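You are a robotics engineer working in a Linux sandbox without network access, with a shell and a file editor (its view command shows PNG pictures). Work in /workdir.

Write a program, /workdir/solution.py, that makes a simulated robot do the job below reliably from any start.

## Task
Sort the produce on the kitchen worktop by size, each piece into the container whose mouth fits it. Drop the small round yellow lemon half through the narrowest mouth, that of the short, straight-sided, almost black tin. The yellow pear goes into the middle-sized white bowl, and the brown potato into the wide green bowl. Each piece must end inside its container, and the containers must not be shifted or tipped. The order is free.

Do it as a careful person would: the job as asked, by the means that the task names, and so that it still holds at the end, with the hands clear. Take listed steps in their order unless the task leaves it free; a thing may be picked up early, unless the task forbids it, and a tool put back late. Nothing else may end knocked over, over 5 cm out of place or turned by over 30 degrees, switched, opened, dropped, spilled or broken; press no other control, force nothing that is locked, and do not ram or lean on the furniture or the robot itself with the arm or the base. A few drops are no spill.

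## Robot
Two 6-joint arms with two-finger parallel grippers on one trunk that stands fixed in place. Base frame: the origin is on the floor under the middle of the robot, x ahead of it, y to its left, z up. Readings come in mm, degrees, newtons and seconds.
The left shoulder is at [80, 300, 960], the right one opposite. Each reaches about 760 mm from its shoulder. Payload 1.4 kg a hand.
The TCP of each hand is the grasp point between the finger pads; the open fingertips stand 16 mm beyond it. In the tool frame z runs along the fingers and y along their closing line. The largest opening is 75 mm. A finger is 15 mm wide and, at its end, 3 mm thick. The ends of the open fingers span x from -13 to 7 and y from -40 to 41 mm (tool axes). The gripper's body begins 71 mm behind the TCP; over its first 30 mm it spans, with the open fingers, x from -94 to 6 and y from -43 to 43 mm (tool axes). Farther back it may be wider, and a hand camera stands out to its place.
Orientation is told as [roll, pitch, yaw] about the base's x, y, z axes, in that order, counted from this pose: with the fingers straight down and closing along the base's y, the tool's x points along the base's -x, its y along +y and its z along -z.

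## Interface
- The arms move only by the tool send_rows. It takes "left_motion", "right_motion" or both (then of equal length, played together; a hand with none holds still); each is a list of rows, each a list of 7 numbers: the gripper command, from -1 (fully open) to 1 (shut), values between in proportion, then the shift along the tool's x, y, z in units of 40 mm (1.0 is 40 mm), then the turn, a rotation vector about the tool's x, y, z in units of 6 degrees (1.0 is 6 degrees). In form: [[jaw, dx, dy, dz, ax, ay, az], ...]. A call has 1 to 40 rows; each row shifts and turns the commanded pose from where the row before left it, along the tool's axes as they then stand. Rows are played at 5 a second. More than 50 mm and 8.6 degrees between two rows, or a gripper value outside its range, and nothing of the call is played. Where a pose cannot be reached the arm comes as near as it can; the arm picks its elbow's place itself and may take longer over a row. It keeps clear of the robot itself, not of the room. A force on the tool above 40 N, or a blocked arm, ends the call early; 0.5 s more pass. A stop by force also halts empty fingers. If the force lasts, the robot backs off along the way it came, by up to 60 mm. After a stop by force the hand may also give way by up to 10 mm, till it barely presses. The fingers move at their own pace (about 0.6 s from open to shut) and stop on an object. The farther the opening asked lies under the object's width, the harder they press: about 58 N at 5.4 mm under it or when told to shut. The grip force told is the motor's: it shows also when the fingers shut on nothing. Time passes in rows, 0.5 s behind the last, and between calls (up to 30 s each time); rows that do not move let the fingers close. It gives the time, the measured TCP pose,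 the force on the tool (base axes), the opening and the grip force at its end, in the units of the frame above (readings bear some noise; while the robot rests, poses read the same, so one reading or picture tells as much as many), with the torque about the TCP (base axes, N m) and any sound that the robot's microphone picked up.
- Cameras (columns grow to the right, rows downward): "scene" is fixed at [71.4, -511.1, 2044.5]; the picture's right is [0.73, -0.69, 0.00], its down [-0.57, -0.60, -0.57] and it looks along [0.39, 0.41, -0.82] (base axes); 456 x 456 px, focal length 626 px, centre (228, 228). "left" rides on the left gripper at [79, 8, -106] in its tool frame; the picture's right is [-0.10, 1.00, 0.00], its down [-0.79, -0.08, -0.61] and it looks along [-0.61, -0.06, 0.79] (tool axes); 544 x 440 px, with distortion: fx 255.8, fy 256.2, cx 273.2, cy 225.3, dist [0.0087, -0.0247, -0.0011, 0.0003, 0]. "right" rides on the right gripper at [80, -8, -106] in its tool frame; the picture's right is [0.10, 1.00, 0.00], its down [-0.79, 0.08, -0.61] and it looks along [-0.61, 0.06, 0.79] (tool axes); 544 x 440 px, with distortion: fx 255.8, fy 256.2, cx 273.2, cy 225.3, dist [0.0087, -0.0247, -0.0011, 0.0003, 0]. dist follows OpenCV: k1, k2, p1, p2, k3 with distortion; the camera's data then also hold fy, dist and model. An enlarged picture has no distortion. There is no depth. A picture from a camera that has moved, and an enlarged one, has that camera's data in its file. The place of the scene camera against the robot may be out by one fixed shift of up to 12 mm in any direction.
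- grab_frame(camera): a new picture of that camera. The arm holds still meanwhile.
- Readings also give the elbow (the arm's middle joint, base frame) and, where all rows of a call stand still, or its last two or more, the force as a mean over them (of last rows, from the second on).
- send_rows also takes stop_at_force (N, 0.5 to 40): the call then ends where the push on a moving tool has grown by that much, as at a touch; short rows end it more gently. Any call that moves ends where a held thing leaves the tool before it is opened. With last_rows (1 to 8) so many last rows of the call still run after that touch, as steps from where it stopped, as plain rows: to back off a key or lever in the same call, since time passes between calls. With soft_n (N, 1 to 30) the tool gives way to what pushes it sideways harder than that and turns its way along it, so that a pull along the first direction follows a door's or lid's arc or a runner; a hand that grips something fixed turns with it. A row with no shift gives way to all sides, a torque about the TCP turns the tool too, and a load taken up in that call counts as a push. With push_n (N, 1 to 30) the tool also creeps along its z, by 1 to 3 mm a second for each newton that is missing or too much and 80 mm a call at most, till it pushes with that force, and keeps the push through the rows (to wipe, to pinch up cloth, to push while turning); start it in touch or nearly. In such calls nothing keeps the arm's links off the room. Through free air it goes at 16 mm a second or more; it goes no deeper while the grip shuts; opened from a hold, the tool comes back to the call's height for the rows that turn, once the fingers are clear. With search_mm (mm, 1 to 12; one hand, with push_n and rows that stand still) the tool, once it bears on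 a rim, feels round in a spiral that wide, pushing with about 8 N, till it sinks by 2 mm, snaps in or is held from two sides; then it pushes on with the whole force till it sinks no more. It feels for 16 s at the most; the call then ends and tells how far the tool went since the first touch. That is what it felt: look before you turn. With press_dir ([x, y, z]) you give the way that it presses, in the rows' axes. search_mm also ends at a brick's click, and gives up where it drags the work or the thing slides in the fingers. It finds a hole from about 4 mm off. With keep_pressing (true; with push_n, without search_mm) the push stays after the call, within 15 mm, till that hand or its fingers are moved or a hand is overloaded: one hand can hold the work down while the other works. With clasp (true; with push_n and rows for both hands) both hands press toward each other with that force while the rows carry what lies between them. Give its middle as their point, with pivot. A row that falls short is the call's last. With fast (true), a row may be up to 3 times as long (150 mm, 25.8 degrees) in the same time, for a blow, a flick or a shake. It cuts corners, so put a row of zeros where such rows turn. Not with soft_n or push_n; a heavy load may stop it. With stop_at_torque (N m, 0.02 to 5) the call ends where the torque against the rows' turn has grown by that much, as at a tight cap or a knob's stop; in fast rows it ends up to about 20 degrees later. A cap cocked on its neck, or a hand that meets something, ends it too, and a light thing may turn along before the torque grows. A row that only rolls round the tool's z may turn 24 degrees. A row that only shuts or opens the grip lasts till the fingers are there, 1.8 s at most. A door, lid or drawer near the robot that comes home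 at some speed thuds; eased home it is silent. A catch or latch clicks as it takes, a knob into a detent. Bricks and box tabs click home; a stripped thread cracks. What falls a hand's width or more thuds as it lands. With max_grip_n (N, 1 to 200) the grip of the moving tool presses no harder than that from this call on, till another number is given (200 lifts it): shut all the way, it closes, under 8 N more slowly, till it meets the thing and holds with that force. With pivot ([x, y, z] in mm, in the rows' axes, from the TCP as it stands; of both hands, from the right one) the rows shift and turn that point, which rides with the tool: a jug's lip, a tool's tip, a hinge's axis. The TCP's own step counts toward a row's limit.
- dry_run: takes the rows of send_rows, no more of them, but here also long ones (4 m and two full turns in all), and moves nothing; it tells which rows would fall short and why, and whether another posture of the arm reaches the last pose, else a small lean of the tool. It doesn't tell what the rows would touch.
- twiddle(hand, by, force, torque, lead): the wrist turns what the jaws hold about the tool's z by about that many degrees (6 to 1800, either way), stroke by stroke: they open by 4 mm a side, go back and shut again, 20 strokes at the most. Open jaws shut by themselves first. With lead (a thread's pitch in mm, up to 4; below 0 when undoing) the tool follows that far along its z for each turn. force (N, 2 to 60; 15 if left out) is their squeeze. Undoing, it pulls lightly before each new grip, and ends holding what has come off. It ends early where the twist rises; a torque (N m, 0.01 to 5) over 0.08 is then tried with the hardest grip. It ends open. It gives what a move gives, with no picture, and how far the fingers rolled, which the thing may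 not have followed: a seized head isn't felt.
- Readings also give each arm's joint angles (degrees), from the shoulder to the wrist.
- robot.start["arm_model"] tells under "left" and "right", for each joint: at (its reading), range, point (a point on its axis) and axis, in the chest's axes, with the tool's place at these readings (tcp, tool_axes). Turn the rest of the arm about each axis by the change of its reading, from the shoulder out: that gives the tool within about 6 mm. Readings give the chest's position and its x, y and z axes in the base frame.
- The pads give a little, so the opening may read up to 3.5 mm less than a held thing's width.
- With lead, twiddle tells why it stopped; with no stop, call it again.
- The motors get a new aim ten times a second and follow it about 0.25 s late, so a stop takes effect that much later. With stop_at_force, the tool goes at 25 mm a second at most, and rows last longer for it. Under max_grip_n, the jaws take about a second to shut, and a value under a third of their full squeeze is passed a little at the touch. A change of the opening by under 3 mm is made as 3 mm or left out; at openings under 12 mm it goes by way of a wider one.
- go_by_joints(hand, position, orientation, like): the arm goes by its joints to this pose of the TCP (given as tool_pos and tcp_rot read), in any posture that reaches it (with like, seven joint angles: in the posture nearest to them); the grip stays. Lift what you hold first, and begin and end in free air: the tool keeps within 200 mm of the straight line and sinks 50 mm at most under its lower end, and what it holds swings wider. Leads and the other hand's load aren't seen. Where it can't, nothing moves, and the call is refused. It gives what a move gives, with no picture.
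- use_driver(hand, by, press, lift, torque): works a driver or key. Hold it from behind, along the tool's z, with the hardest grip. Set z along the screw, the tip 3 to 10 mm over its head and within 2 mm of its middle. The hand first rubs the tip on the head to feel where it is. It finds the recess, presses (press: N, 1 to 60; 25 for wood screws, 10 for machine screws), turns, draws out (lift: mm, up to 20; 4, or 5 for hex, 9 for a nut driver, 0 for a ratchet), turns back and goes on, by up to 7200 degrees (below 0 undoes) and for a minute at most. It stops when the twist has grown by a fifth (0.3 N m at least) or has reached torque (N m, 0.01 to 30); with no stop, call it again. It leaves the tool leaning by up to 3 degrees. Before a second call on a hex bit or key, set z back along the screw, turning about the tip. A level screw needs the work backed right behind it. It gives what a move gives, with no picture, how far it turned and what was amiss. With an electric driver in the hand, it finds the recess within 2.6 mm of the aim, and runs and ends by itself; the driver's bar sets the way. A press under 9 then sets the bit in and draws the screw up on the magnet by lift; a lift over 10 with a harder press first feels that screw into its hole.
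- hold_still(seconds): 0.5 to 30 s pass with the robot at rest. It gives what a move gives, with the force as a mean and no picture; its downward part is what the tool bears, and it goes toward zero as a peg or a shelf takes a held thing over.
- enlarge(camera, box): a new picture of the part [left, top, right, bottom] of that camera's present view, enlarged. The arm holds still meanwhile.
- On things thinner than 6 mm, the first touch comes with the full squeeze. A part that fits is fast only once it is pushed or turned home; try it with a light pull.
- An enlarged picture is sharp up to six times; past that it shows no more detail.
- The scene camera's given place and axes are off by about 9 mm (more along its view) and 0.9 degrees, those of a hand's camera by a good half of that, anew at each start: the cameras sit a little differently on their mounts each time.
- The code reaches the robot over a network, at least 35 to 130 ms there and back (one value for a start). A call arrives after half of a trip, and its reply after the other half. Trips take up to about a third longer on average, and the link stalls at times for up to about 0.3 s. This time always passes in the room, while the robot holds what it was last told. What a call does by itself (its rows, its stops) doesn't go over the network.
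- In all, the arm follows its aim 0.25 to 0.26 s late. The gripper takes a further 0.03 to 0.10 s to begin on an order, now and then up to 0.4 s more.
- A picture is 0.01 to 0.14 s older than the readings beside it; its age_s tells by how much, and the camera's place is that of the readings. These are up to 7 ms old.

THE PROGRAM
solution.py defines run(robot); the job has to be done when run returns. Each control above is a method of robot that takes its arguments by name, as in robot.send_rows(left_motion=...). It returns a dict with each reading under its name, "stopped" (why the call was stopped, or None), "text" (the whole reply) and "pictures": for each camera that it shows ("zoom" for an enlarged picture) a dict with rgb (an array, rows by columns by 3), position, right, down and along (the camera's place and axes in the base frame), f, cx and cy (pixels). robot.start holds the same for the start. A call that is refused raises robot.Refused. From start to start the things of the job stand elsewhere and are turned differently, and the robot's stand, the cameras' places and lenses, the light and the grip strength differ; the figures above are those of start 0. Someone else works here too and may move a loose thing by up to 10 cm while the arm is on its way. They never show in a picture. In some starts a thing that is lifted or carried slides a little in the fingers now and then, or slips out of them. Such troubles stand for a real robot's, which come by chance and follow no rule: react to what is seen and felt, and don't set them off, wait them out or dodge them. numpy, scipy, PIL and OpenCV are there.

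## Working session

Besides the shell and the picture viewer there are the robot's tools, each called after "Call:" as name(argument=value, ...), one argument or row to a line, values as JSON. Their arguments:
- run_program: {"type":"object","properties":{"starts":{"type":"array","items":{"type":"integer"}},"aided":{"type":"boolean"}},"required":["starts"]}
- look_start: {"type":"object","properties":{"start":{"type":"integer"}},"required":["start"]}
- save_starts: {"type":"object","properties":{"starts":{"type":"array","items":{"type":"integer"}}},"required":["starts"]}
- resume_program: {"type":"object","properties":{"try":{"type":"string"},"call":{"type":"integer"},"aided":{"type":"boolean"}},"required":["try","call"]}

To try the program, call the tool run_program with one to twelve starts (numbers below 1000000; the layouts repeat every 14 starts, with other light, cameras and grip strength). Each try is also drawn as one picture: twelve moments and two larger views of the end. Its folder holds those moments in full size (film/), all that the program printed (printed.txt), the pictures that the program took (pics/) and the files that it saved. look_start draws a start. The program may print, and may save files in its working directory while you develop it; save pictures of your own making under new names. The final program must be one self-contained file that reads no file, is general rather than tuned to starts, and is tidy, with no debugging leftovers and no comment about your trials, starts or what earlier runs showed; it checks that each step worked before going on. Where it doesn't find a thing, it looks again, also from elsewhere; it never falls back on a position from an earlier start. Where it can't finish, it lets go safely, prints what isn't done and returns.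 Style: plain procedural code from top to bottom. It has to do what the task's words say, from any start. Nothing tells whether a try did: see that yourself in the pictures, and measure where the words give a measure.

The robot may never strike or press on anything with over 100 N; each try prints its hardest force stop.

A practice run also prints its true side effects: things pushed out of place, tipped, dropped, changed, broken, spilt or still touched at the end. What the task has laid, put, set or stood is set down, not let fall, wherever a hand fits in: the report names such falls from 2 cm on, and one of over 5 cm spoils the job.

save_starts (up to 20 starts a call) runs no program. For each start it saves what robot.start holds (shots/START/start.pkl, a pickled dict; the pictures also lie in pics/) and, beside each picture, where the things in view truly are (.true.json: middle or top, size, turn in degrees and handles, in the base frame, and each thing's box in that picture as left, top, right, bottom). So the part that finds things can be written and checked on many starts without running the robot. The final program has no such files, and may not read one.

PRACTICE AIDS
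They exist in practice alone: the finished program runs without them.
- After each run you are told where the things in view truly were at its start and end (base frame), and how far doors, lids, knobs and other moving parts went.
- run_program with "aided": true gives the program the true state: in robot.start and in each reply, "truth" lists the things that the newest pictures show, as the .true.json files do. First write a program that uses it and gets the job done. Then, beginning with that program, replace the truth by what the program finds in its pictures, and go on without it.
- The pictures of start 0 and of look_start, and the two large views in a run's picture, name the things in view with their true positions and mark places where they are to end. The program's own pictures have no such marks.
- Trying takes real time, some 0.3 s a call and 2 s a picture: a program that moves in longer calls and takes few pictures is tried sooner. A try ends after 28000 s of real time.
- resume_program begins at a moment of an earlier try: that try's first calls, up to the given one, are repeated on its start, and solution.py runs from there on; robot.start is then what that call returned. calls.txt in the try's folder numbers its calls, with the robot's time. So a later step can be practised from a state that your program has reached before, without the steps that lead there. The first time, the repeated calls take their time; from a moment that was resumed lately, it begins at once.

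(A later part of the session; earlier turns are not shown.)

```bash
cd /workdir && wc -l dev/p*.py && cat dev/p1.py
```

```text
  354 dev/p1.py
  528 dev/p2.py
  147 dev/p3.py
  201 dev/p4.py
 1230 total
"""Sort a pear, a lemon half and a potato into the containers whose mouths fit them.

The things are found by fitting their outlines in the pictures of all cameras. One Kalman filter holds their places
and the pose errors of the scene camera and of both hands. Grasps and releases are planned against a model of the
gripper, so that it keeps off the containers and the worktop. Units are mm, degrees and newtons, in the base frame.
"""
import cv2
import numpy as np
from scipy.linalg import block_diag
from scipy.spatial import cKDTree
from scipy.spatial.transform import Rotation

# ---------------------------------------------------------------- the job and its things

GOALS = {"pear": "white bowl", "lemon half": "tin", "potato": "green bowl"}
NAMES = ("green bowl", "pear", "lemon half", "white bowl", "tin", "potato")
COLOURS = {"green bowl": "green", "pear": "yellow", "lemon half": "yellow",
           "white bowl": "white", "tin": "dark", "potato": "brown"}

# Round things as (height, radius): containers from their foot, pieces from the middle of their widest part.
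PROFILES = {
    "green bowl": [(0, 34), (6, 34.5), (12, 42), (22, 54), (35, 60.5), (48, 64), (61, 69.5)],
    "white bowl": [(0, 29), (6, 30.5), (12, 37.5), (22, 46), (35, 51.5), (50, 55.3), (66, 60)],
    "tin": [(0, 40.7), (60, 44.2)],
    "pear": [(-33, 11.5), (-30, 19.5), (-25, 25.6), (-18, 30.3), (-9, 33.8), (0, 34.8), (9, 33.6), (19, 28.7),
             (29, 22.6), (39, 18.7), (49, 16), (59, 13.6), (64, 10.4), (66.3, 7.6)],
    "lemon half": [(32.3 * np.sin(a), 32.3 * np.cos(a)) for a in np.linspace(0, 1.5, 12)],
}
POTATO_HALF_SIZE = (46, 32, 26.5)
WEIGHTS = {"pear": 2., "lemon half": .65, "potato": 1.8}
SIZE_SPREAD = .5
WALL = 5
FLOOR = 6
FITS, FOUND = .5, .68  # share of an outline that must fit to keep track of a thing, and to accept a new find
WORKTOP_HEIGHT, WORKTOP_SPREAD = 910, 25  # a usual worktop; the pictures tell the true height

# ---------------------------------------------------------------- the robot

HANDS = ("left", "right")
HIP = {"left": np.array([60., 300, 960]), "right": np.array([60., -300, 960])}  # first axis, at shoulder height
SHOULDER_OFFSET, UPPER_ARM, FOREARM, WRIST = 20, 264, np.hypot(245, 60), 74
STRAIGHT_ELBOW = np.degrees(np.arctan2(60, 245))
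WRIST_TO_TCP = np.array([44, 0, 166.3])
JOINT_FRICTION = np.array([.18, .65, .42, .48, .3, .25])  # how far each joint trails its command
JOINT_GIVE = np.array([.041, .041, .041, .33, .33, .33])  # how far it yields to 1 N on a lever of 1 mm per degree
FULL_OPENING = 75
GRIP_FORCE = 18
GRIP_POINTS = {"pear": (0, 0, 4), "lemon half": (5, 0, 12), "potato": (1, 0, 6)}  # the piece's middle, tool frame
NARROWEST_HOLD = 48
RELEASE_GAP = 10
RIM_CLEARANCE, OVER_RIM = 5, 14
UP = np.array([0., 0, 1])
FINGERS_DOWN = np.diag([-1., 1, -1])

# Outline of the right hand's open fingers in its tool frame. The left hand is its mirror image.
FINGER_EDGES = np.array([
    [(-40, -38.7, -28), (-11.3, -37.2, 5.5), (1.6, -37.2, 15.6), (8.2, -38.5, 15.7), (8.7, -43.8, -14.5),
     (8.3, -59.5, -51), (5.9, -61.3, -69.2), (-35.6, -61.8, -68.8)],
    [(-52.2, 39.4, -42.5), (-11.3, 37.2, 5.5), (1.6, 37.2, 15.6), (8.2, 38.5, 15.7), (8.7, 43.8, -14.5),
     (8.7, 60.7, -54.9), (8.7, 60.7, -62.5), (-39.5, 60.5, -62.6)]])

# The filter's state: shift and turn of each camera's carrier, the worktop's height, each thing's place and yaw.
CARRIER = {name: slice(6 * i, 6 * i + 6) for i, name in enumerate(("scene",) + HANDS)}
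WORKTOP = 18
SLOT = {name: slice(19 + 4 * i, 23 + 4 * i) for i, name in enumerate(NAMES)}
STATE_SIZE = 19 + 4 * len(NAMES)


# ---------------------------------------------------------------- geometry

def turn(axes, angles):
    return Rotation.from_euler(axes, angles, degrees=True).as_matrix()


def from_vector(vector):
    return Rotation.from_rotvec(vector, degrees=True).as_matrix()


def to_vector(matrix):
    return Rotation.from_matrix(matrix).as_rotvec(degrees=True)


def length(vectors):
    return np.linalg.norm(vectors, axis=-1)


def unit(vectors):
    return vectors / (length(vectors)[..., None] + 1e-9)


def ramp(value, zero_at, one_at):
    return np.clip((value - zero_at) / (one_at - zero_at), 0, 1)


def combine(frame, pose):
    return frame[0] + frame[1] @ pose[0], frame[1] @ pose[1]


def relative(frame, pose):
    return frame[1].T @ (pose[0] - frame[0]), frame[1].T @ pose[1]


def shifted(pose, shift):
    return pose[0] + shift, pose[1]


def placed(points, pose):
    return points @ pose[1].T + pose[0]


def grid(*axes):
    return np.stack(np.meshgrid(*axes, indexing="ij"), -1).reshape(-1, len(axes))


def ring(radius, height, count=40):
    angles = np.arange(count) * 2 * np.pi / count
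    return np.c_[radius * np.cos(angles), radius * np.sin(angles), np.full(count, height)]


def sphere(count):
    index = np.arange(count) + .5
    height, angle = 1 - 2 * index / count, index * np.pi * (3 - 5 ** .5)
    radius = np.sqrt(1 - height ** 2)
    return np.c_[radius * np.cos(angle), radius * np.sin(angle), height]


def surface_points(name):
    if name in PROFILES:
        return np.vstack([ring(radius, height) for height, radius in PROFILES[name]])
    points = sphere(700)
    bluntness = (np.abs(points[:, 0]) ** 2.8 + length(points[:, 1:]) ** 2.8) ** (1 / 2.8)
    return points / bluntness[:, None] * POTATO_HALF_SIZE


def skin_points(name):
    """Dense points on all that the gripper could touch of a thing: with inner walls, and the pear's stalk."""
    if name not in PROFILES:
        return surface_points(name)
    heights, radii = np.array(PROFILES[name]).T
    rings = [ring(np.interp(height, heights, radii) - inset, height, 120)
             for height in np.linspace(heights[0], heights[-1], 30) for inset in ((0,) if name in GOALS else (0, WALL))]
    return np.vstack(rings + [ring(6, heights[-1] + rise, 8) for rise in (5, 10, 15) if name == "pear"])


def finger_points(side, opening):
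    along = np.arange(16., -66, -3)
    thickness = np.interp(-along, (-16, 14.5, 53), (2.5, 6.5, 23))
    back = np.interp(-along, (-16, -5.5, 65), (1, -12, -72))
    edges = ((8.7, 0), (8.7, .5), (8.7, 1), ((back + 8.7) / 2, 1), (back, .1))
    return np.vstack([np.c_[x + 0 * along, side * (opening / 2 + part * thickness), along] for x, part in edges])


def gripper_points(opening):
    """The fingers, the body and the camera on its strut, in the tool frame."""
    return np.vstack([finger_points(-1, opening), finger_points(1, opening),
                      grid((7, -20, -45, -70, -94), range(-54, 55, 12), (-65,)), grid((7,), (-40, 0, 40), (-80, -100)),
                      grid(range(0, 80, 12), (-8, 8), (-120,)), grid((78, 102), (-20, 0, 20), (-107, -133))])


SHAPES = {name: surface_points(name) for name in NAMES}
SKINS = {name: cKDTree(skin_points(name)) for name in NAMES}


def new_job(robot):
    state = np.zeros(STATE_SIZE)
    state[WORKTOP] = WORKTOP_HEIGHT
    spread = np.ones(STATE_SIZE)
    spread[WORKTOP] = WORKTOP_SPREAD
    spread[CARRIER["scene"]] = 8, 8, 10, .6, .6, .6
    for hand in HANDS:
        spread[CARRIER[hand]] = 3.5, 3.5, 3.5, 2, 2, 3.5
    job = {"robot": robot, "readings": robot.start, "state": state, "cov": np.diag(spread ** 2),
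           "random": np.random.default_rng(0), "stance": {}, "wood": {}, "mount": {}, "last look": {},
           "hand": None, "held": None, "grip": None, "inside": {},
           "opening": dict.fromkeys(HANDS, FULL_OPENING), "weight": dict.fromkeys(HANDS, 0.)}
    job["command"] = {hand: read_pose(job, hand) for hand in HANDS}
    return job


def thing_pose(job, name, state=None):
    values = (job["state"] if state is None else state)[SLOT[name]]
    return values[:3].copy(), turn("z", values[3]) @ job["stance"][name]


def thing_points(job, name, state=None):
    position, axes = thing_pose(job, name, state)
    return SHAPES[name] @ axes.T + position


# ---------------------------------------------------------------- kinematics

def tool_axes(heading, tilt, lean=0, roll=0):
    """Axes of a tool that is tilted from straight down toward a heading."""
    return turn("z", heading) @ turn("YXZ", [-tilt, lean, roll]) @ FINGERS_DOWN


def other_hand(hand):
    return HANDS[1 - HANDS.index(hand)]


def level(heading):
    return turn("z", heading)[:, 0]


def bearing(hand, point):
    return np.degrees(np.arctan2(point[1] - HIP[hand][1], point[0] - HIP[hand][0]))


def arm_points(hand, joints):
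    """Shoulder, elbow and the two wrist joints."""
    swing, shoulder, elbow, wrist = joints[:4]
    outward = level(swing)
    points = [HIP[hand] + SHOULDER_OFFSET * outward]
    for size, angle in ((UPPER_ARM, shoulder), (FOREARM, shoulder + elbow - STRAIGHT_ELBOW),
                        (WRIST, shoulder + elbow + wrist)):
        points.append(points[-1] + size * (np.sin(np.radians(angle)) * outward + np.cos(np.radians(angle)) * UP))
    return np.array(points)


def pose_of_joints(hand, joints):
    axes = tool_axes(joints[0], 180 - joints[1:4].sum(), joints[4], joints[5])
    return arm_points(hand, joints)[-1] + axes @ WRIST_TO_TCP, axes


def levers(hand, joints):
    """How far the fingers rise for one degree of each joint."""
    heights = [pose_of_joints(hand, joints + nudge)[0][2] for nudge in np.eye(6)]
    return heights - pose_of_joints(hand, joints)[0][2]


def nearest_joints(hand, pose):
    """Joint angles for a pose, without regard to their limits; beyond reach the elbow is straight."""
    position, axes = pose
    centre = position - axes @ WRIST_TO_TCP
    swing = bearing(hand, centre)
    local = turn("z", -swing) @ axes @ FINGERS_DOWN
    tilt = -np.arctan2(local[0, 2], local[2, 2])
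    lean, roll = -np.arcsin(np.clip(local[1, 2], -1, 1)), np.arctan2(local[1, 0], local[1, 1])
    out = length((centre - HIP[hand])[:2]) - SHOULDER_OFFSET - WRIST * np.sin(tilt)
    rise = centre[2] - HIP[hand][2] + WRIST * np.cos(tilt)
    bend = np.arccos(np.clip((out ** 2 + rise ** 2 - UPPER_ARM ** 2 - FOREARM ** 2) / (2 * UPPER_ARM * FOREARM), -1, 1))
    shoulder = np.arctan2(out, rise) - np.arctan2(FOREARM * np.sin(bend), UPPER_ARM + FOREARM * np.cos(bend))
    elbow = bend + np.radians(STRAIGHT_ELBOW)
    return np.r_[swing, np.degrees([shoulder, elbow, np.pi - tilt - shoulder - elbow, lean, roll])]


def within_limits(joints, spare=0):
    low = np.array([-120, -60, STRAIGHT_ELBOW + 7, -86, -80, -115]) + spare
    high = np.array([120, 110, 165, 86, 80, 115]) - spare / 3
    return np.clip(joints, low, high)


def read_pose(job, hand):
    readings = job["readings"]
    return np.array(readings[hand + "_tool_pos"], float), turn("xyz", readings[hand + "_tcp_rot"]) @ FINGERS_DOWN


def read_opening(job, hand):
    return job["readings"][hand + "_gripper_width"]


def corrected(pose, error):
    return pose[0] + pose[1] @ error[:3], pose[1] @ from_vector(error[3:])


def true_pose(job, hand):
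    return corrected(read_pose(job, hand), job["state"][CARRIER[hand]])


def joints_for(job, hand, pose):
    """The joint readings at which the tool truly has this pose."""
    error = job["state"][CARRIER[hand]]
    axes = pose[1] @ from_vector(error[3:]).T
    return nearest_joints(hand, (pose[0] - axes @ error[:3], axes))


def in_reach(job, hand, pose, spare=6):
    joints = joints_for(job, hand, pose)
    return np.array_equal(joints, within_limits(joints, spare))


def tilted_into_reach(job, hand, pose):
    """The pose, with the tool tilted outward as far as the arm needs to reach it."""
    across = level(bearing(hand, pose[0]) - 90)
    poses = ((pose[0], from_vector(across * tilt) @ pose[1]) for tilt in range(0, 60, 2))
    return next((tilted for tilted in poses if in_reach(job, hand, tilted, 3)), pose)


# ---------------------------------------------------------------- motion

def straight_line(start, end, step):
    shift, twist = end[0] - start[0], to_vector(start[1].T @ end[1])
    count = int(max(length(shift) / step, length(twist) / (step / 5))) + 1
    return [(start[0] + shift * part, start[1] @ from_vector(twist * part)) for part in np.arange(1, count + 1) / count]


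def play(job, hand, commands, **options):
    """Send commanded poses as rows. Returns whether all of them were played."""
    jaw = float(1 - 2 * job["opening"][hand] / FULL_OPENING)
    for first in range(0, len(commands), 40):
        rows = []
        position, axes = job["command"][hand]
        for next_position, next_axes in commands[first:first + 40]:
            shift, twist = axes.T @ (next_position - position), to_vector(axes.T @ next_axes)
            rows.append([jaw] + (shift / 40).tolist() + (twist / 6).tolist())
            position, axes = next_position, next_axes
        reply = job["readings"] = job["robot"].send_rows(**{hand + "_motion": rows}, **options)
        if reply["stopped"] or "out of reach" in reply["text"]:
            job["command"][hand] = read_pose(job, hand)
            return False
        job["command"][hand] = position, axes
    return True


def move(job, hand, poses, step=25, **options):
    """Take the tool through true poses on straight lines, leading each joint by its friction and its sag."""
    path = [true_pose(job, hand)]
    for pose in poses:
        path += straight_line(path[-1], pose, step)
    joints = nearest_joints(hand, read_pose(job, hand))
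    uplift = job["weight"][hand] * JOINT_GIVE
    lead = nearest_joints(hand, job["command"][hand]) - uplift * levers(hand, joints) - joints
    commands = [job["command"][hand]]
    for pose in path[1:]:
        wanted = within_limits(joints_for(job, hand, pose))
        lead = np.clip(lead + 4 * (wanted - joints), -JOINT_FRICTION, JOINT_FRICTION)
        joints = wanted
        commands += straight_line(commands[-1], pose_of_joints(hand, joints + lead + uplift * levers(hand, joints)), 40)
    if not play(job, hand, commands[1:] + commands[-1:], **options):
        return False
    too_low = pose_of_joints(hand, joints)[0][2] - read_pose(job, hand)[0][2]
    job["weight"][hand] += (.5 if job["held"] else .2) * too_low / (JOINT_GIVE @ levers(hand, joints) ** 2)
    return True


def trim_height(job, hand, height, below, above):
    """Nudge the elbow, the joint that sticks least, until the tool is within these distances of a height."""
    for _ in range(4):
        too_low = height - true_pose(job, hand)[0][2]
        if -above <= too_low <= below:
            break
        joints = nearest_joints(hand, job["command"][hand])
        joints[2] += np.clip(too_low, -8, 8) / levers(hand, joints)[2]
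        if not play(job, hand, [pose_of_joints(hand, joints)]):
            return False
    return True


def set_opening(job, hand, opening):
    job["opening"][hand] = min(opening, FULL_OPENING)
    play(job, hand, [job["command"][hand]] * 4, max_grip_n=GRIP_FORCE)
    return read_opening(job, hand)
```

```bash
cd /workdir && cat dev/p2.py
```

```text
# ---------------------------------------------------------------- pictures

def make_view(picture):
    """An undistorted picture with its pinhole camera and its brightness and colour channels for edge finding."""
    rgb, focal = np.ascontiguousarray(picture["rgb"], np.uint8), picture["f"]
    if picture.get("dist") is not None:
        pinhole = np.array([[focal, 0, picture["cx"]], [0, focal, picture["cy"]], [0, 0, 1]])
        lens = pinhole.copy()
        lens[1, 1] = picture.get("fy", focal)
        rgb = cv2.undistort(rgb, lens, np.array(picture["dist"], float), None, pinhole)
    smooth = cv2.GaussianBlur(rgb.astype(np.float32), (0, 0), .8)
    red, green, blue = np.moveaxis(np.log(smooth + 25), 2, 0)
    axes = Rotation.from_matrix(np.c_[picture["right"], picture["down"], picture["along"]]).as_matrix()
    return {"rgb": smooth, "channels": np.dstack([.4 * red + .4 * green + .2 * blue, 3 * (red - green), green - blue]),
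            "size": np.array(rgb.shape[1::-1]), "f": focal, "centre": np.array([picture["cx"], picture["cy"]]) - .5,
            "eye": np.array(picture["position"], float), "axes": axes}


def depth_of(view, points):
    return (points - view["eye"]) @ view["axes"][:, 2]


def project(view, points):
    local = (points - view["eye"]) @ view["axes"]
    return view["centre"] + view["f"] * local[..., :2] / np.maximum(local[..., 2:], 5)


def pixel_rate(view, points, directions):
    """Pixels along the given picture directions for each mm that the points move in the base frame."""
    local = (points - view["eye"]) @ view["axes"]
    rate = np.c_[directions, -(directions * local[:, :2]).sum(1) / local[:, 2]] * view["f"] / local[:, 2:]
    return rate @ view["axes"].T


def sample(image, pixels):
    """Values at a two-dimensional array of pixels."""
    pixels = pixels.astype(np.float32)
    return np.concatenate([cv2.remap(image, part[..., 0], part[..., 1], cv2.INTER_LINEAR,
                                     borderMode=cv2.BORDER_REPLICATE)
                           for part in np.array_split(pixels, len(pixels) // 30000 + 1)])


def paint(mask, pixels, border=5):
    hull = cv2.convexHull(np.clip(pixels, -9000, 9000).round().astype(np.int32))
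    cv2.fillConvexPoly(mask, hull, 1)
    cv2.polylines(mask, [hull], True, 1, border)


def in_sight(view, mask, pixels):
    index = np.clip(pixels, 0, view["size"] - 1).round().astype(int)
    return ((pixels > 4) & (pixels < view["size"] - 5)).all(-1) & (mask[index[..., 1], index[..., 0]] == 0)


def find_edges(view, pixels, normals, reach, colour=None):
    """Offset along each normal to the likeliest edge within reach, and how clear that edge is, from 0 to 1."""
    offsets = np.arange(-np.ceil(reach) - 1, np.ceil(reach) + 1.1, .5)
    line = pixels[:, None] + normals[:, None] * offsets[:, None]
    aside = 1.5 * (normals[:, ::-1] * [1, -1])[:, None]
    strips = [sample(view["channels"], line + side * aside) for side in (-1, 0, 1)]
    profile = sum(strips) / 3
    slope = length(profile[:, 2:] - profile[:, :-2])
    before, peak, after = slope[:, :-2], slope[:, 1:-1], slope[:, 2:]
    offsets, line = offsets[2:-2], line[:, 2:-2]
    across = length(strips[2] - strips[0])[:, 2:-2] / 3
    clear = ramp(peak - 1.5 * across, .005, .035) * (peak >= before) * (peak >= after)
    merit = clear * peak / (peak + .08) * np.exp(-.8 * (offsets / reach) ** 2)
    if colour:
        within = sample(view["colours"][colour], line - 2.5 * normals[:, None])
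        merit *= .3 + within
        if colour != "brown":
            merit *= 1.4 - sample(view["colours"][colour], line + 2.5 * normals[:, None])
    best = np.arange(len(pixels)), merit.argmax(1)
    fraction = .25 * (before - after)[best] / np.minimum((before - 2 * peak + after)[best], -1e-6)
    return offsets[best[1]] + np.clip(fraction, -.5, .5), clear[best]


def robust_step(rates, misses, weights, scales, information, pull):
    """One least-squares step with a prior, in which misses beyond their scale count less and less."""
    step = np.zeros(rates.shape[1])
    for _ in range(5):
        weighted = rates.T * (weights / (1 + ((misses - rates @ step) / scales) ** 2) ** 2)
        total = information + weighted @ rates
        step = np.linalg.solve(total, weighted @ misses + information @ pull)
    return step, total


# ---------------------------------------------------------------- the robot in the pictures

def finger_edges(hand, opening):
    edges = FINGER_EDGES + np.array([-1, 1])[:, None, None] * [0, (opening - FULL_OPENING) / 2, 0]
    return edges if hand == "right" else edges[::-1] * [1, -1, 1]


def finger_outline(view, edges):
    counts = (8, 3, 1, 5, 10, 3, 6)
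    segment = np.repeat(range(len(counts)), counts)
    part = np.concatenate([(np.arange(count) + .5) / count for count in counts])[:, None]
    points = edges[:, segment] * (1 - part) + edges[:, segment + 1] * part
    along = unit(np.diff(project(view, edges), axis=1))[:, segment]
    normals = along[..., ::-1] * [1, -1] * np.array([-1, 1])[:, None, None]
    return points.reshape(-1, 3), normals.reshape(-1, 2)


def calibrate_mount(job, hand, picture):
    """Find where the camera sits on the hand from the outline of the fingers; the best fit so far is kept."""
    view = make_view(picture)
    position, axes = read_pose(job, hand)
    given_eye, given_axes = axes.T @ (view["eye"] - position), axes.T @ view["axes"]
    view.update(eye=given_eye, axes=given_axes)
    edges = finger_edges(hand, read_opening(job, hand))
    points, normals = finger_outline(view, edges)
    shifts = grid(np.arange(-18, 19, 1.2), np.arange(-18, 19, 1.2), np.arange(-18, 19, 2.)) @ given_axes.T
    pixels = project(view, points - shifts[:, None])
    brightness = np.log(view["rgb"].max(2) + 25)
    contrast = sample(brightness, pixels + 3 * normals) - sample(brightness, pixels - 3 * normals)
    view["eye"] = given_eye + shifts[np.tanh(contrast / .4).mean(1).argmax()]
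    information = np.diag(np.repeat([4.5, .3], 3) ** -2)
    for reach in (5, 4, 3, 2, 2, 2):
        points, normals = finger_outline(view, edges)
        misses, clear = find_edges(view, project(view, points), normals, reach)
        rate = pixel_rate(view, points, normals)
        rates = -np.c_[rate, np.radians(np.cross(points - view["eye"], rate))]
        pull = np.r_[given_eye - view["eye"], to_vector(given_axes @ view["axes"].T)]
        step, _ = robust_step(rates, misses, 2 * clear, reach / 2, information, pull)
        view.update(eye=view["eye"] + step[:3], axes=from_vector(step[3:]) @ view["axes"])
    match = np.mean(clear * (np.abs(misses) < .8))
    if hand not in job["mount"] or match > job["mount"][hand]["match"]:
        job["mount"][hand] = {"eye": view["eye"], "axes": view["axes"], "match": match}


def robot_mask(job, view):
    """Pixels in which the robot may hide the things."""
    mask = np.zeros(view["size"][::-1], np.uint8)
    for hand in HANDS if view["camera"] == "scene" else (view["camera"],):
        position, axes = true_pose(job, hand)
        opening = read_opening(job, hand)
        parts = [finger_points(side, opening) for side in (-1, 1)] + [grid((-94, 7), (-55, 55), (-62, -90))]
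        for part in parts:
            paint(mask, project(view, part @ axes.T + position), 9)
        if view["camera"] == "scene":
            links = arm_points(hand, nearest_joints(hand, read_pose(job, hand)))
            palm, camera = position + axes @ [-44, 0, -100], position + axes @ [90, 0, -120]
            for start, end, radius in ((links[0], links[1], 42), (links[1], links[2], 48), (links[2], links[3], 52),
                                       (links[3], palm, 36), (palm, camera, 16)):
                paint(mask, project(view, np.vstack([start + radius * sphere(60), end + radius * sphere(60)])))
    return mask


# ---------------------------------------------------------------- the things in the pictures

def aim(view, state):
    """Put the view's camera where the state says that it is."""
    position, axes = view["carrier"] = corrected(view["given"], state[CARRIER[view["camera"]]])
    view.update(eye=position + axes @ view["mount"]["eye"], axes=axes @ view["mount"]["axes"])


def colour_maps(job, view):
    """How well each pixel fits each colour, with the worktop's wood as the reference for light and colour cast."""
    red, green, blue = np.moveaxis(np.log(view["rgb"] + 15), 2, 0)
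    tones = np.dstack([red - green, green - blue, green])
    wooden = (np.abs(tones - [.42, .9, 4.7]) < [.16, .5, .6]).all(2)
    around = np.zeros(wooden.shape, np.uint8)
    for name in job["stance"]:
        paint(around, project(view, ring(130, job["state"][WORKTOP]) + thing_pose(job, name)[0] * [1, 1, 0]))
    if (wooden & (around > 0)).sum() > 4000:
        job["wood"][view["camera"]] = np.median(tones[wooden & (around > 0)], 0)
    elif view["camera"] not in job["wood"]:
        job["wood"][view["camera"]] = np.median(tones[wooden], 0) if wooden.sum() > 500 else np.array([.4, .85, 4.75])
    redder, yellower, lighter = np.moveaxis(tones - job["wood"][view["camera"]], 2, 0)
    yellowish = ramp(redder - .05 * yellower, -.11, -.16) * ramp(redder, -.5, -.38) * ramp(yellower, -.5, -.25)
    maps = {"green": ramp(redder, -.25, -.45) * ramp(yellower - redder, -.4, -.1),
            "yellow": yellowish * ramp(lighter, -.35, 0),
            "shaded yellow": yellowish * ramp(yellower, -.2, .1) * ramp(lighter, -1, -.7),
            "white": ramp(yellower, -.2, -.45) * ramp(lighter, -.45, -.1) * ramp(redder, -.6, -.45),
            "dark": ramp(lighter + yellower, -.6, -.95) * ramp(lighter, 0, -.3) * ramp(redder, -.55, -.42),
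            "brown": ramp(redder - .05 * yellower, -.17, -.11) * ramp(lighter + yellower, -.9, -.5)}
    return {colour: values.astype(np.float32) for colour, values in maps.items()}


def prepare_view(job, camera, picture):
    view = make_view(picture)
    if camera == "scene":
        view.update(camera=camera, given=(view["eye"], view["axes"]), mount={"eye": np.zeros(3), "axes": np.eye(3)})
    else:
        view.update(camera=camera, given=read_pose(job, camera), mount=job["mount"][camera])
    aim(view, job["state"])
    view.update(mask=robot_mask(job, view), colours=colour_maps(job, view))
    return view


def outline(view, name, points, count=64):
    """Evenly spaced places on a thing's outline: their points on the thing, their pixels and outward normals."""
    pixels = project(view, points)
    hull = cv2.convexHull(pixels.astype(np.float32), returnPoints=False).ravel()
    hull = np.r_[hull, hull[0]]
    sides = np.diff(pixels[hull], axis=0)
    run = np.r_[0, np.cumsum(length(sides))]
    marks = (np.arange(count) + .5) * run[-1] / count
    side = np.searchsorted(run, marks) - 1
    if name == "pear":  # the hull spans the hollow of its neck
        on_skin = length(np.diff(points[hull], axis=0))[side] < 22
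        marks, side = marks[on_skin], side[on_skin]
    places = np.stack([np.interp(marks, run, points[hull, axis]) for axis in range(3)], 1)
    return places, project(view, places), unit(sides[side][:, ::-1] * [1, -1])


def standing(job):
    return [name for name in job["stance"] if name not in job["inside"] and name != job["held"]]


def hiding_mask(job, view, name, position, state=None):
    """Pixels in which the robot or a nearer thing hides a thing at this position."""
    mask = view["mask"].copy()
    for other in job["stance"]:
        points = thing_points(job, other, state)
        nearer = length((points.mean(0) - view["eye"])[:2]) < length((position - view["eye"])[:2])
        if other == name or depth_of(view, points).max() < 15:
            continue
        if other in job["inside"]:
            points = points[points[:, 2] > thing_points(job, job["inside"][other], state)[:, 2].max()]
            nearer |= job["inside"][other] == name
        if name == job["held"] and other == GOALS[name]:
            nearer = position[2] - rest_height(name, job["stance"][name]) < points[:, 2].max()
        if (nearer or other == job["held"]) and len(points):
            paint(mask, project(view, points))
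    return mask


def visible_outline(job, view, name, points, state=None):
    """The part of a thing's outline that is in sight, and its share of the whole."""
    if depth_of(view, points).min() < 20:
        return None, 0
    places, pixels, normals = outline(view, name, points)
    seen = in_sight(view, hiding_mask(job, view, name, points.mean(0), state), pixels)
    return ((places[seen], pixels[seen], normals[seen]), seen.mean()) if seen.sum() >= 10 else (None, 0)


def measure_outline(view, name, position, contour, reach):
    """Misses between an outline and edges within reach, their rates for the thing's shift and yaw, and the fit."""
    places, pixels, normals = contour
    rate = pixel_rate(view, places, normals)
    scale = length(rate)
    slack = max(1., scale.mean() * {"potato": 2.6, "pear": 1.8}.get(name, 1.2))
    reach = max(reach * scale.mean(), 1.5 * slack, 2)
    misses, clear = find_edges(view, pixels, normals, reach, COLOURS[name])
    inner = pixels - normals * (scale * np.array([4, 8, 14])[:, None] + 1)[..., None]
    coloured = sample(view["colours"][COLOURS[name]], inner).mean()
    return {"misses": misses, "weights": .4 * clear / slack ** 2, "scales": np.full(len(misses), reach / 1.5),
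            "rates": np.c_[rate, np.radians(np.cross(places - position, rate)[:, 2])], "growth": scale,
            "match": np.mean(clear * ramp(np.abs(misses), 1.5 * slack, .75 * slack)) * ramp(coloured, .15, .45)}


def rough_state(job, view):
    """Search the states that the filter allows for the one that lays the outlines best on their colours."""
    parts = {}
    for name in standing(job):
        contour, _ = visible_outline(job, view, name, thing_points(job, name))
        if contour and name != "potato":
            parts[name] = [values[::2] for values in contour]
    if not parts:
        return job["state"].copy()
    root = np.linalg.cholesky(job["cov"])
    rates = {name: np.stack([state_rates(view, name, places, pixel_rate(view, places, np.tile(way, (len(places), 1))))
                             for way in np.eye(2)], 1) @ root for name, (places, _, _) in parts.items()}
    stacked = np.vstack(list(rates.values())).reshape(-1, STATE_SIZE)
    spread = np.sqrt((stacked ** 2).sum(1).mean())
    if spread < 2:
        return job["state"].copy()
    modes = np.linalg.svd(stacked, full_matrices=False)[2][:8].T
    mean, cov = np.zeros(8), 1.5 * np.eye(8)
    for blur in np.maximum(1.5, spread * np.array([.4, .3, .2, .13, .08])):
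        trials = job["random"].multivariate_normal(mean, cov, 1200)
        merit = -.003 * (trials ** 2).sum(1) * len(stacked) / 2
        for name, (_, pixels, normals) in parts.items():
            moved = pixels + np.moveaxis(rates[name] @ modes @ trials.T, 2, 0)
            colour = cv2.GaussianBlur(view["colours"][COLOURS[name]], (0, 0), blur)
            merit += (sample(colour, moved - 1.3 * blur * normals)
                      - sample(colour, moved + 1.3 * blur * normals)).sum(1)
        best = trials[np.argsort(merit)[-40:]]
        mean, cov = best.mean(0), 1.5 * np.cov(best.T)
    return job["state"] + root @ modes @ mean


def state_rates(view, name, places, rates):
    """Spread the rates for a thing's own pose over the whole state."""
    position, axes = view["carrier"]
    full = np.zeros((len(places), STATE_SIZE))
    full[:, SLOT[name].start:SLOT[name].start + rates.shape[1]] = rates
    full[:, CARRIER[view["camera"]]] = -np.c_[rates[:, :3] @ axes,
                                              np.radians(np.cross(places - position, rates[:, :3])) @ axes]
    return full


def fit_state(job, view, state, used):
    """Iterated Kalman update from the outlines of the used things, each of which may be a little too large or small.

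    Returns the state, its covariance and, for each thing in sight, the fit and the visible share of its outline.
    """
    information = total = block_diag(np.linalg.inv(job["cov"]), np.eye(len(NAMES)) / SIZE_SPREAD ** 2)
    fits = {}
    for reach in (5, 5, 4, 3, 2, 0, 0, 0):
        aim(view, state)
        rows, fits = [], {}
        for name in standing(job):
            contour, share = visible_outline(job, view, name, thing_points(job, name, state), state)
            if contour:
                found = measure_outline(view, name, state[SLOT[name]][:3], contour, reach)
                fits[name] = found["match"], share
                if name in used:
                    growth = np.outer(found["growth"], [other == name for other in NAMES])
                    rows.append((np.c_[state_rates(view, name, contour[0], found["rates"]), growth],
                                 found["misses"], found["weights"], found["scales"]))
        if not rows:
            aim(view, job["state"])
            return job["state"], job["cov"], fits
        pull = np.r_[job["state"] - state, np.zeros(len(NAMES))]
        step, total = robust_step(*map(np.concatenate, zip(*rows)), information, pull)
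        state = state + step[:STATE_SIZE]
    aim(view, state)
    cov = np.linalg.inv(total)[:STATE_SIZE, :STATE_SIZE]
    return state, (cov + cov.T) / 2, fits


# ---------------------------------------------------------------- searching for a thing

def usual_stances(name):
    return [turn("z", yaw) for yaw in range(0, 180, 15)] if name == "potato" else [np.eye(3)]


def toppled_stances(name):
    if name == "pear":
        return [turn("yz", [108, yaw]) for yaw in range(0, 360, 20)]
    return [turn("y", 180)] if name == "lemon half" else []


def worktop_spread(job):
    return job["cov"][WORKTOP, WORKTOP] ** .5


def plausibility(job, name, pose):
    """A find counts for less the farther it lies from the other things."""
    others = [length(thing_pose(job, other)[0] - pose[0]) for other in standing(job) if other != name]
    return 1 - .25 * ramp(min(others, default=0), 220, 450)


def rest_height(name, stance):
    return -(SHAPES[name] @ stance[2]).min()


def likely_spots(job, view, name):
    """Free spots of the worktop near the robot at which the picture has the thing's colour."""
    spots = grid(np.arange(100, 1000, 4.), np.arange(-1100, 1100, 4.), [job["state"][WORKTOP]])
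    spots = spots[np.minimum(*(length(spots - HIP[hand]) for hand in HANDS)) < 880]
    for other in standing(job):
        if other != name:
            spots = spots[length((spots - thing_pose(job, other)[0])[:, :2]) > 55]
    pixels = project(view, spots + UP * np.ptp(SHAPES[name][:, 2]) * (.35 if name in GOALS else .8))
    colour = sample(cv2.GaussianBlur(view["colours"][COLOURS[name]], (0, 0), 3), pixels[:, None])[:, 0]
    return spots[in_sight(view, view["mask"], pixels) & (depth_of(view, spots) > 90) & (colour > .4)]


def rate_spots(view, name, stance, spots, slopes, mask):
    """How well the thing's outline fits the picture at each of some neighbouring spots."""
    middle = spots.mean(0)
    points = SHAPES[name] @ stance.T + middle + UP * rest_height(name, stance)
    places, _, normals = outline(view, name, points, 36)
    pixels = project(view, places + (spots - middle)[:, None])
    along_x, along_y = sample(slopes[0], pixels), sample(slopes[1], pixels)
    outward = length(along_x * normals[:, :1] + along_y * normals[:, 1:])
    across = length(along_x * normals[:, 1:] - along_y * normals[:, :1])
    merit = (outward - across) / (outward + across + .03)
    margin = normals * (1 + 5 * view["f"] / depth_of(view, middle))
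    colour = view["colours"][COLOURS[name]]
    merit *= .2 + .8 * sample(colour, pixels - margin)
    if name != "potato":
        merit *= 1 - .7 * sample(colour, pixels + margin)
    seen = in_sight(view, mask, pixels)
    return (merit * seen).sum(1) / np.maximum(seen.sum(1), .75 * len(places))


def polish(job, view, name, pose, sideways, upward):
    """Fit one thing's pose, known within the given spreads, to a picture. Returns the pose and its merit."""
    position, stance = pose
    information = np.diag(np.array([sideways, sideways, upward, sideways], float) ** -2)
    change, merit = np.zeros(4), 0
    for reach in (6, 5, 4, 3, 2, 0, 0):
        pose = position + change[:3], turn("z", change[3]) @ stance
        contour, share = visible_outline(job, view, name, SHAPES[name] @ pose[1].T + pose[0])
        if not contour:
            return pose, 0
        found = measure_outline(view, name, pose[0], contour, reach * view["f"] / depth_of(view, pose[0]))
        merit = found["match"] * ramp(share, .1, .6)
        change += robust_step(found["rates"], found["misses"], found["weights"], found["scales"],
                              information, -change)[0]
    return pose, merit


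def search(job, view, name):
    """Look for a thing all over the worktop, first as it usually stands. Returns its likeliest pose and the merit."""
    spots = likely_spots(job, view, name)
    if not len(spots):
        return None, 0
    blur = 1.3 * max(1, view["f"] / np.median(depth_of(view, spots)))
    blurred = cv2.GaussianBlur(view["channels"], (0, 0), blur) * np.float32(blur / 5.2)
    slopes = [cv2.Sobel(blurred, -1, 1, 0), cv2.Sobel(blurred, -1, 0, 1)]
    size = 160 if view["camera"] == "scene" else 60
    numbers = np.floor(spots[:, 0] / size) * 1000 + np.floor(spots[:, 1] / size)
    tiles = [spots[numbers == number] for number in np.unique(numbers)]
    masks = [hiding_mask(job, view, name, tile.mean(0)) for tile in tiles]
    best = None, 0
    for group, trust in ((usual_stances(name), 1), (toppled_stances(name), .85)):
        rated, tried = [], []
        for stance in group if best[1] < trust else ():
            for tile, mask in zip(tiles, masks):
                merit = rate_spots(view, name, stance, tile, slopes, mask)
                rated.append((merit.max(), tile[merit.argmax()] + UP * rest_height(name, stance), stance))
        for _, position, stance in sorted(rated, key=lambda entry: -entry[0]):
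            if len(tried) < 10 and sum(length(position - other) < 35 for other in tried) < 3:
                tried.append(position)
                pose, merit = polish(job, view, name, (position, stance), 30, 2 + 3 * worktop_spread(job))
                best = max(best, (pose, trust * merit * plausibility(job, name, pose)), key=lambda entry: entry[1])
    return best


def put(job, name, pose, spread, resting=True):
    """Enter a thing in the filter anew. The height of a resting thing is tied to the worktop's."""
    slot, cov = SLOT[name], job["cov"]
    job["stance"][name] = pose[1]
    job["state"][slot] = np.r_[pose[0], 0]
    cov[slot, :] = cov[:, slot] = 0
    if resting:
        height = slot.start + 2
        job["state"][height] = job["state"][WORKTOP] + rest_height(name, pose[1])
        cov[height, :] = cov[WORKTOP, :]
        cov[:, height] = cov[:, WORKTOP]
    cov[slot, slot] += np.diag(np.square(spread))


# ---------------------------------------------------------------- looking

def missing(job):
    return [name for name in NAMES if name not in job["stance"]]


def follow_hand(job):
    """Keep the held piece's entry where the hand has it."""
    if job["held"]:
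        put(job, job["held"], combine(true_pose(job, job["hand"]), job["grip"]), (1, 1, 1, 1), resting=False)


def allow_for_drift(job, camera):
    """Things creep a little between looks, and a hand's pose error changes with its posture."""
    drift = np.zeros(STATE_SIZE)
    for name in standing(job):
        drift[SLOT[name]] = (.7, .7, .1, 1) if name in GOALS else (.4, .4, .1, 0)
    if camera in HANDS:
        pose = read_pose(job, camera)
        shift, twist = relative(job["last look"].get(camera, pose), pose)
        change = min(2, .03 + length(shift) / 250 + length(to_vector(twist)) / 40)
        drift[CARRIER[camera]] = np.repeat([1.5, .5], 3) * change ** .5
        job["last look"][camera] = pose
    job["cov"] = job["cov"] + np.diag(drift ** 2)


def pose_inside(job, piece):
    return thing_pose(job, GOALS[piece])[0] + UP * (FLOOR + rest_height(piece, np.eye(3))), np.eye(3)


def colour_inside(job, view, piece):
    """How much of the piece's colour shows in its container's mouth, where it would be seen if it lay in there."""
    container = GOALS[piece]
    if container not in view["seen"]:
        return 0
    foot = thing_pose(job, container)[0]
    height, radius = PROFILES[container][-1]
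    mouth, body = np.zeros((2,) + view["mask"].shape, np.uint8)
    paint(mouth, project(view, foot + ring(radius - WALL - 1, height)), 1)
    paint(body, project(view, placed(.9 * SHAPES[piece], pose_inside(job, piece))), 1)
    region = (mouth > 0) & (body > 0) & (hiding_mask(job, view, container, foot) == 0)
    colour = view["colours"]["brown" if piece == "potato" else "shaded yellow"]
    return colour[region].mean() if region.sum() > 60 else 0


def take_in(job, camera, picture):
    """Update the filter from a picture. Returns the view; its "seen" names the things whose outlines fit."""
    allow_for_drift(job, camera)
    follow_hand(job)
    view = prepare_view(job, camera, picture)
    start = rough_state(job, view)
    state, cov, fits = fit_state(job, view, start, standing(job))
    view["seen"] = [name for name, (match, _) in fits.items() if match > FITS]
    if len(view["seen"]) < len(fits):
        state, cov, fits = fit_state(job, view, start, view["seen"])
    job.update(state=state, cov=cov)
    view["mask"] = robot_mask(job, view)
    follow_hand(job)
    doubtful = [name for name, (match, share) in fits.items() if match < FOUND and share > .3]
    for piece in missing(job):
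        if piece in GOALS and colour_inside(job, view, piece) > .35:
            put(job, piece, pose_inside(job, piece), (1, 1, 1, 1), resting=False)
            job["inside"][piece] = GOALS[piece]
    for name in doubtful + missing(job):
        pose, merit = search(job, view, name)
        if merit > FOUND and (name not in view["seen"] or merit > fits[name][0] + .15):
            put(job, name, pose, (25, 25, .7, 20))
            view["colours"] = colour_maps(job, view)
            start = job["state"].copy()
            start[SLOT[name]][:3] = pose[0]
            job["state"], job["cov"], _ = fit_state(job, view, start, [name])
            view["seen"].append(name)
    return view


def look(job, camera):
    return take_in(job, camera, job["robot"].grab_frame(camera=camera)["pictures"][camera])


def look_closely(job, names, margin):
    """An enlarged scene picture of the named things and what lies within the margin round them."""
    view = prepare_view(job, "scene", job["robot"].start["pictures"]["scene"])
    pixels = project(view, np.vstack([thing_points(job, name).mean(0) + margin * sphere(40) for name in names]))
    low, high = pixels.min(0), pixels.max(0)
    half = view["size"] * np.clip(((high - low) / view["size"]).max(), .2, 1) / 2
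    middle = np.clip((low + high) / 2, half, view["size"] - half)
    box = np.r_[middle - half, middle + half].round().astype(int).tolist()
    return take_in(job, "scene", job["robot"].enlarge(camera="scene", box=box)["pictures"]["zoom"])
```

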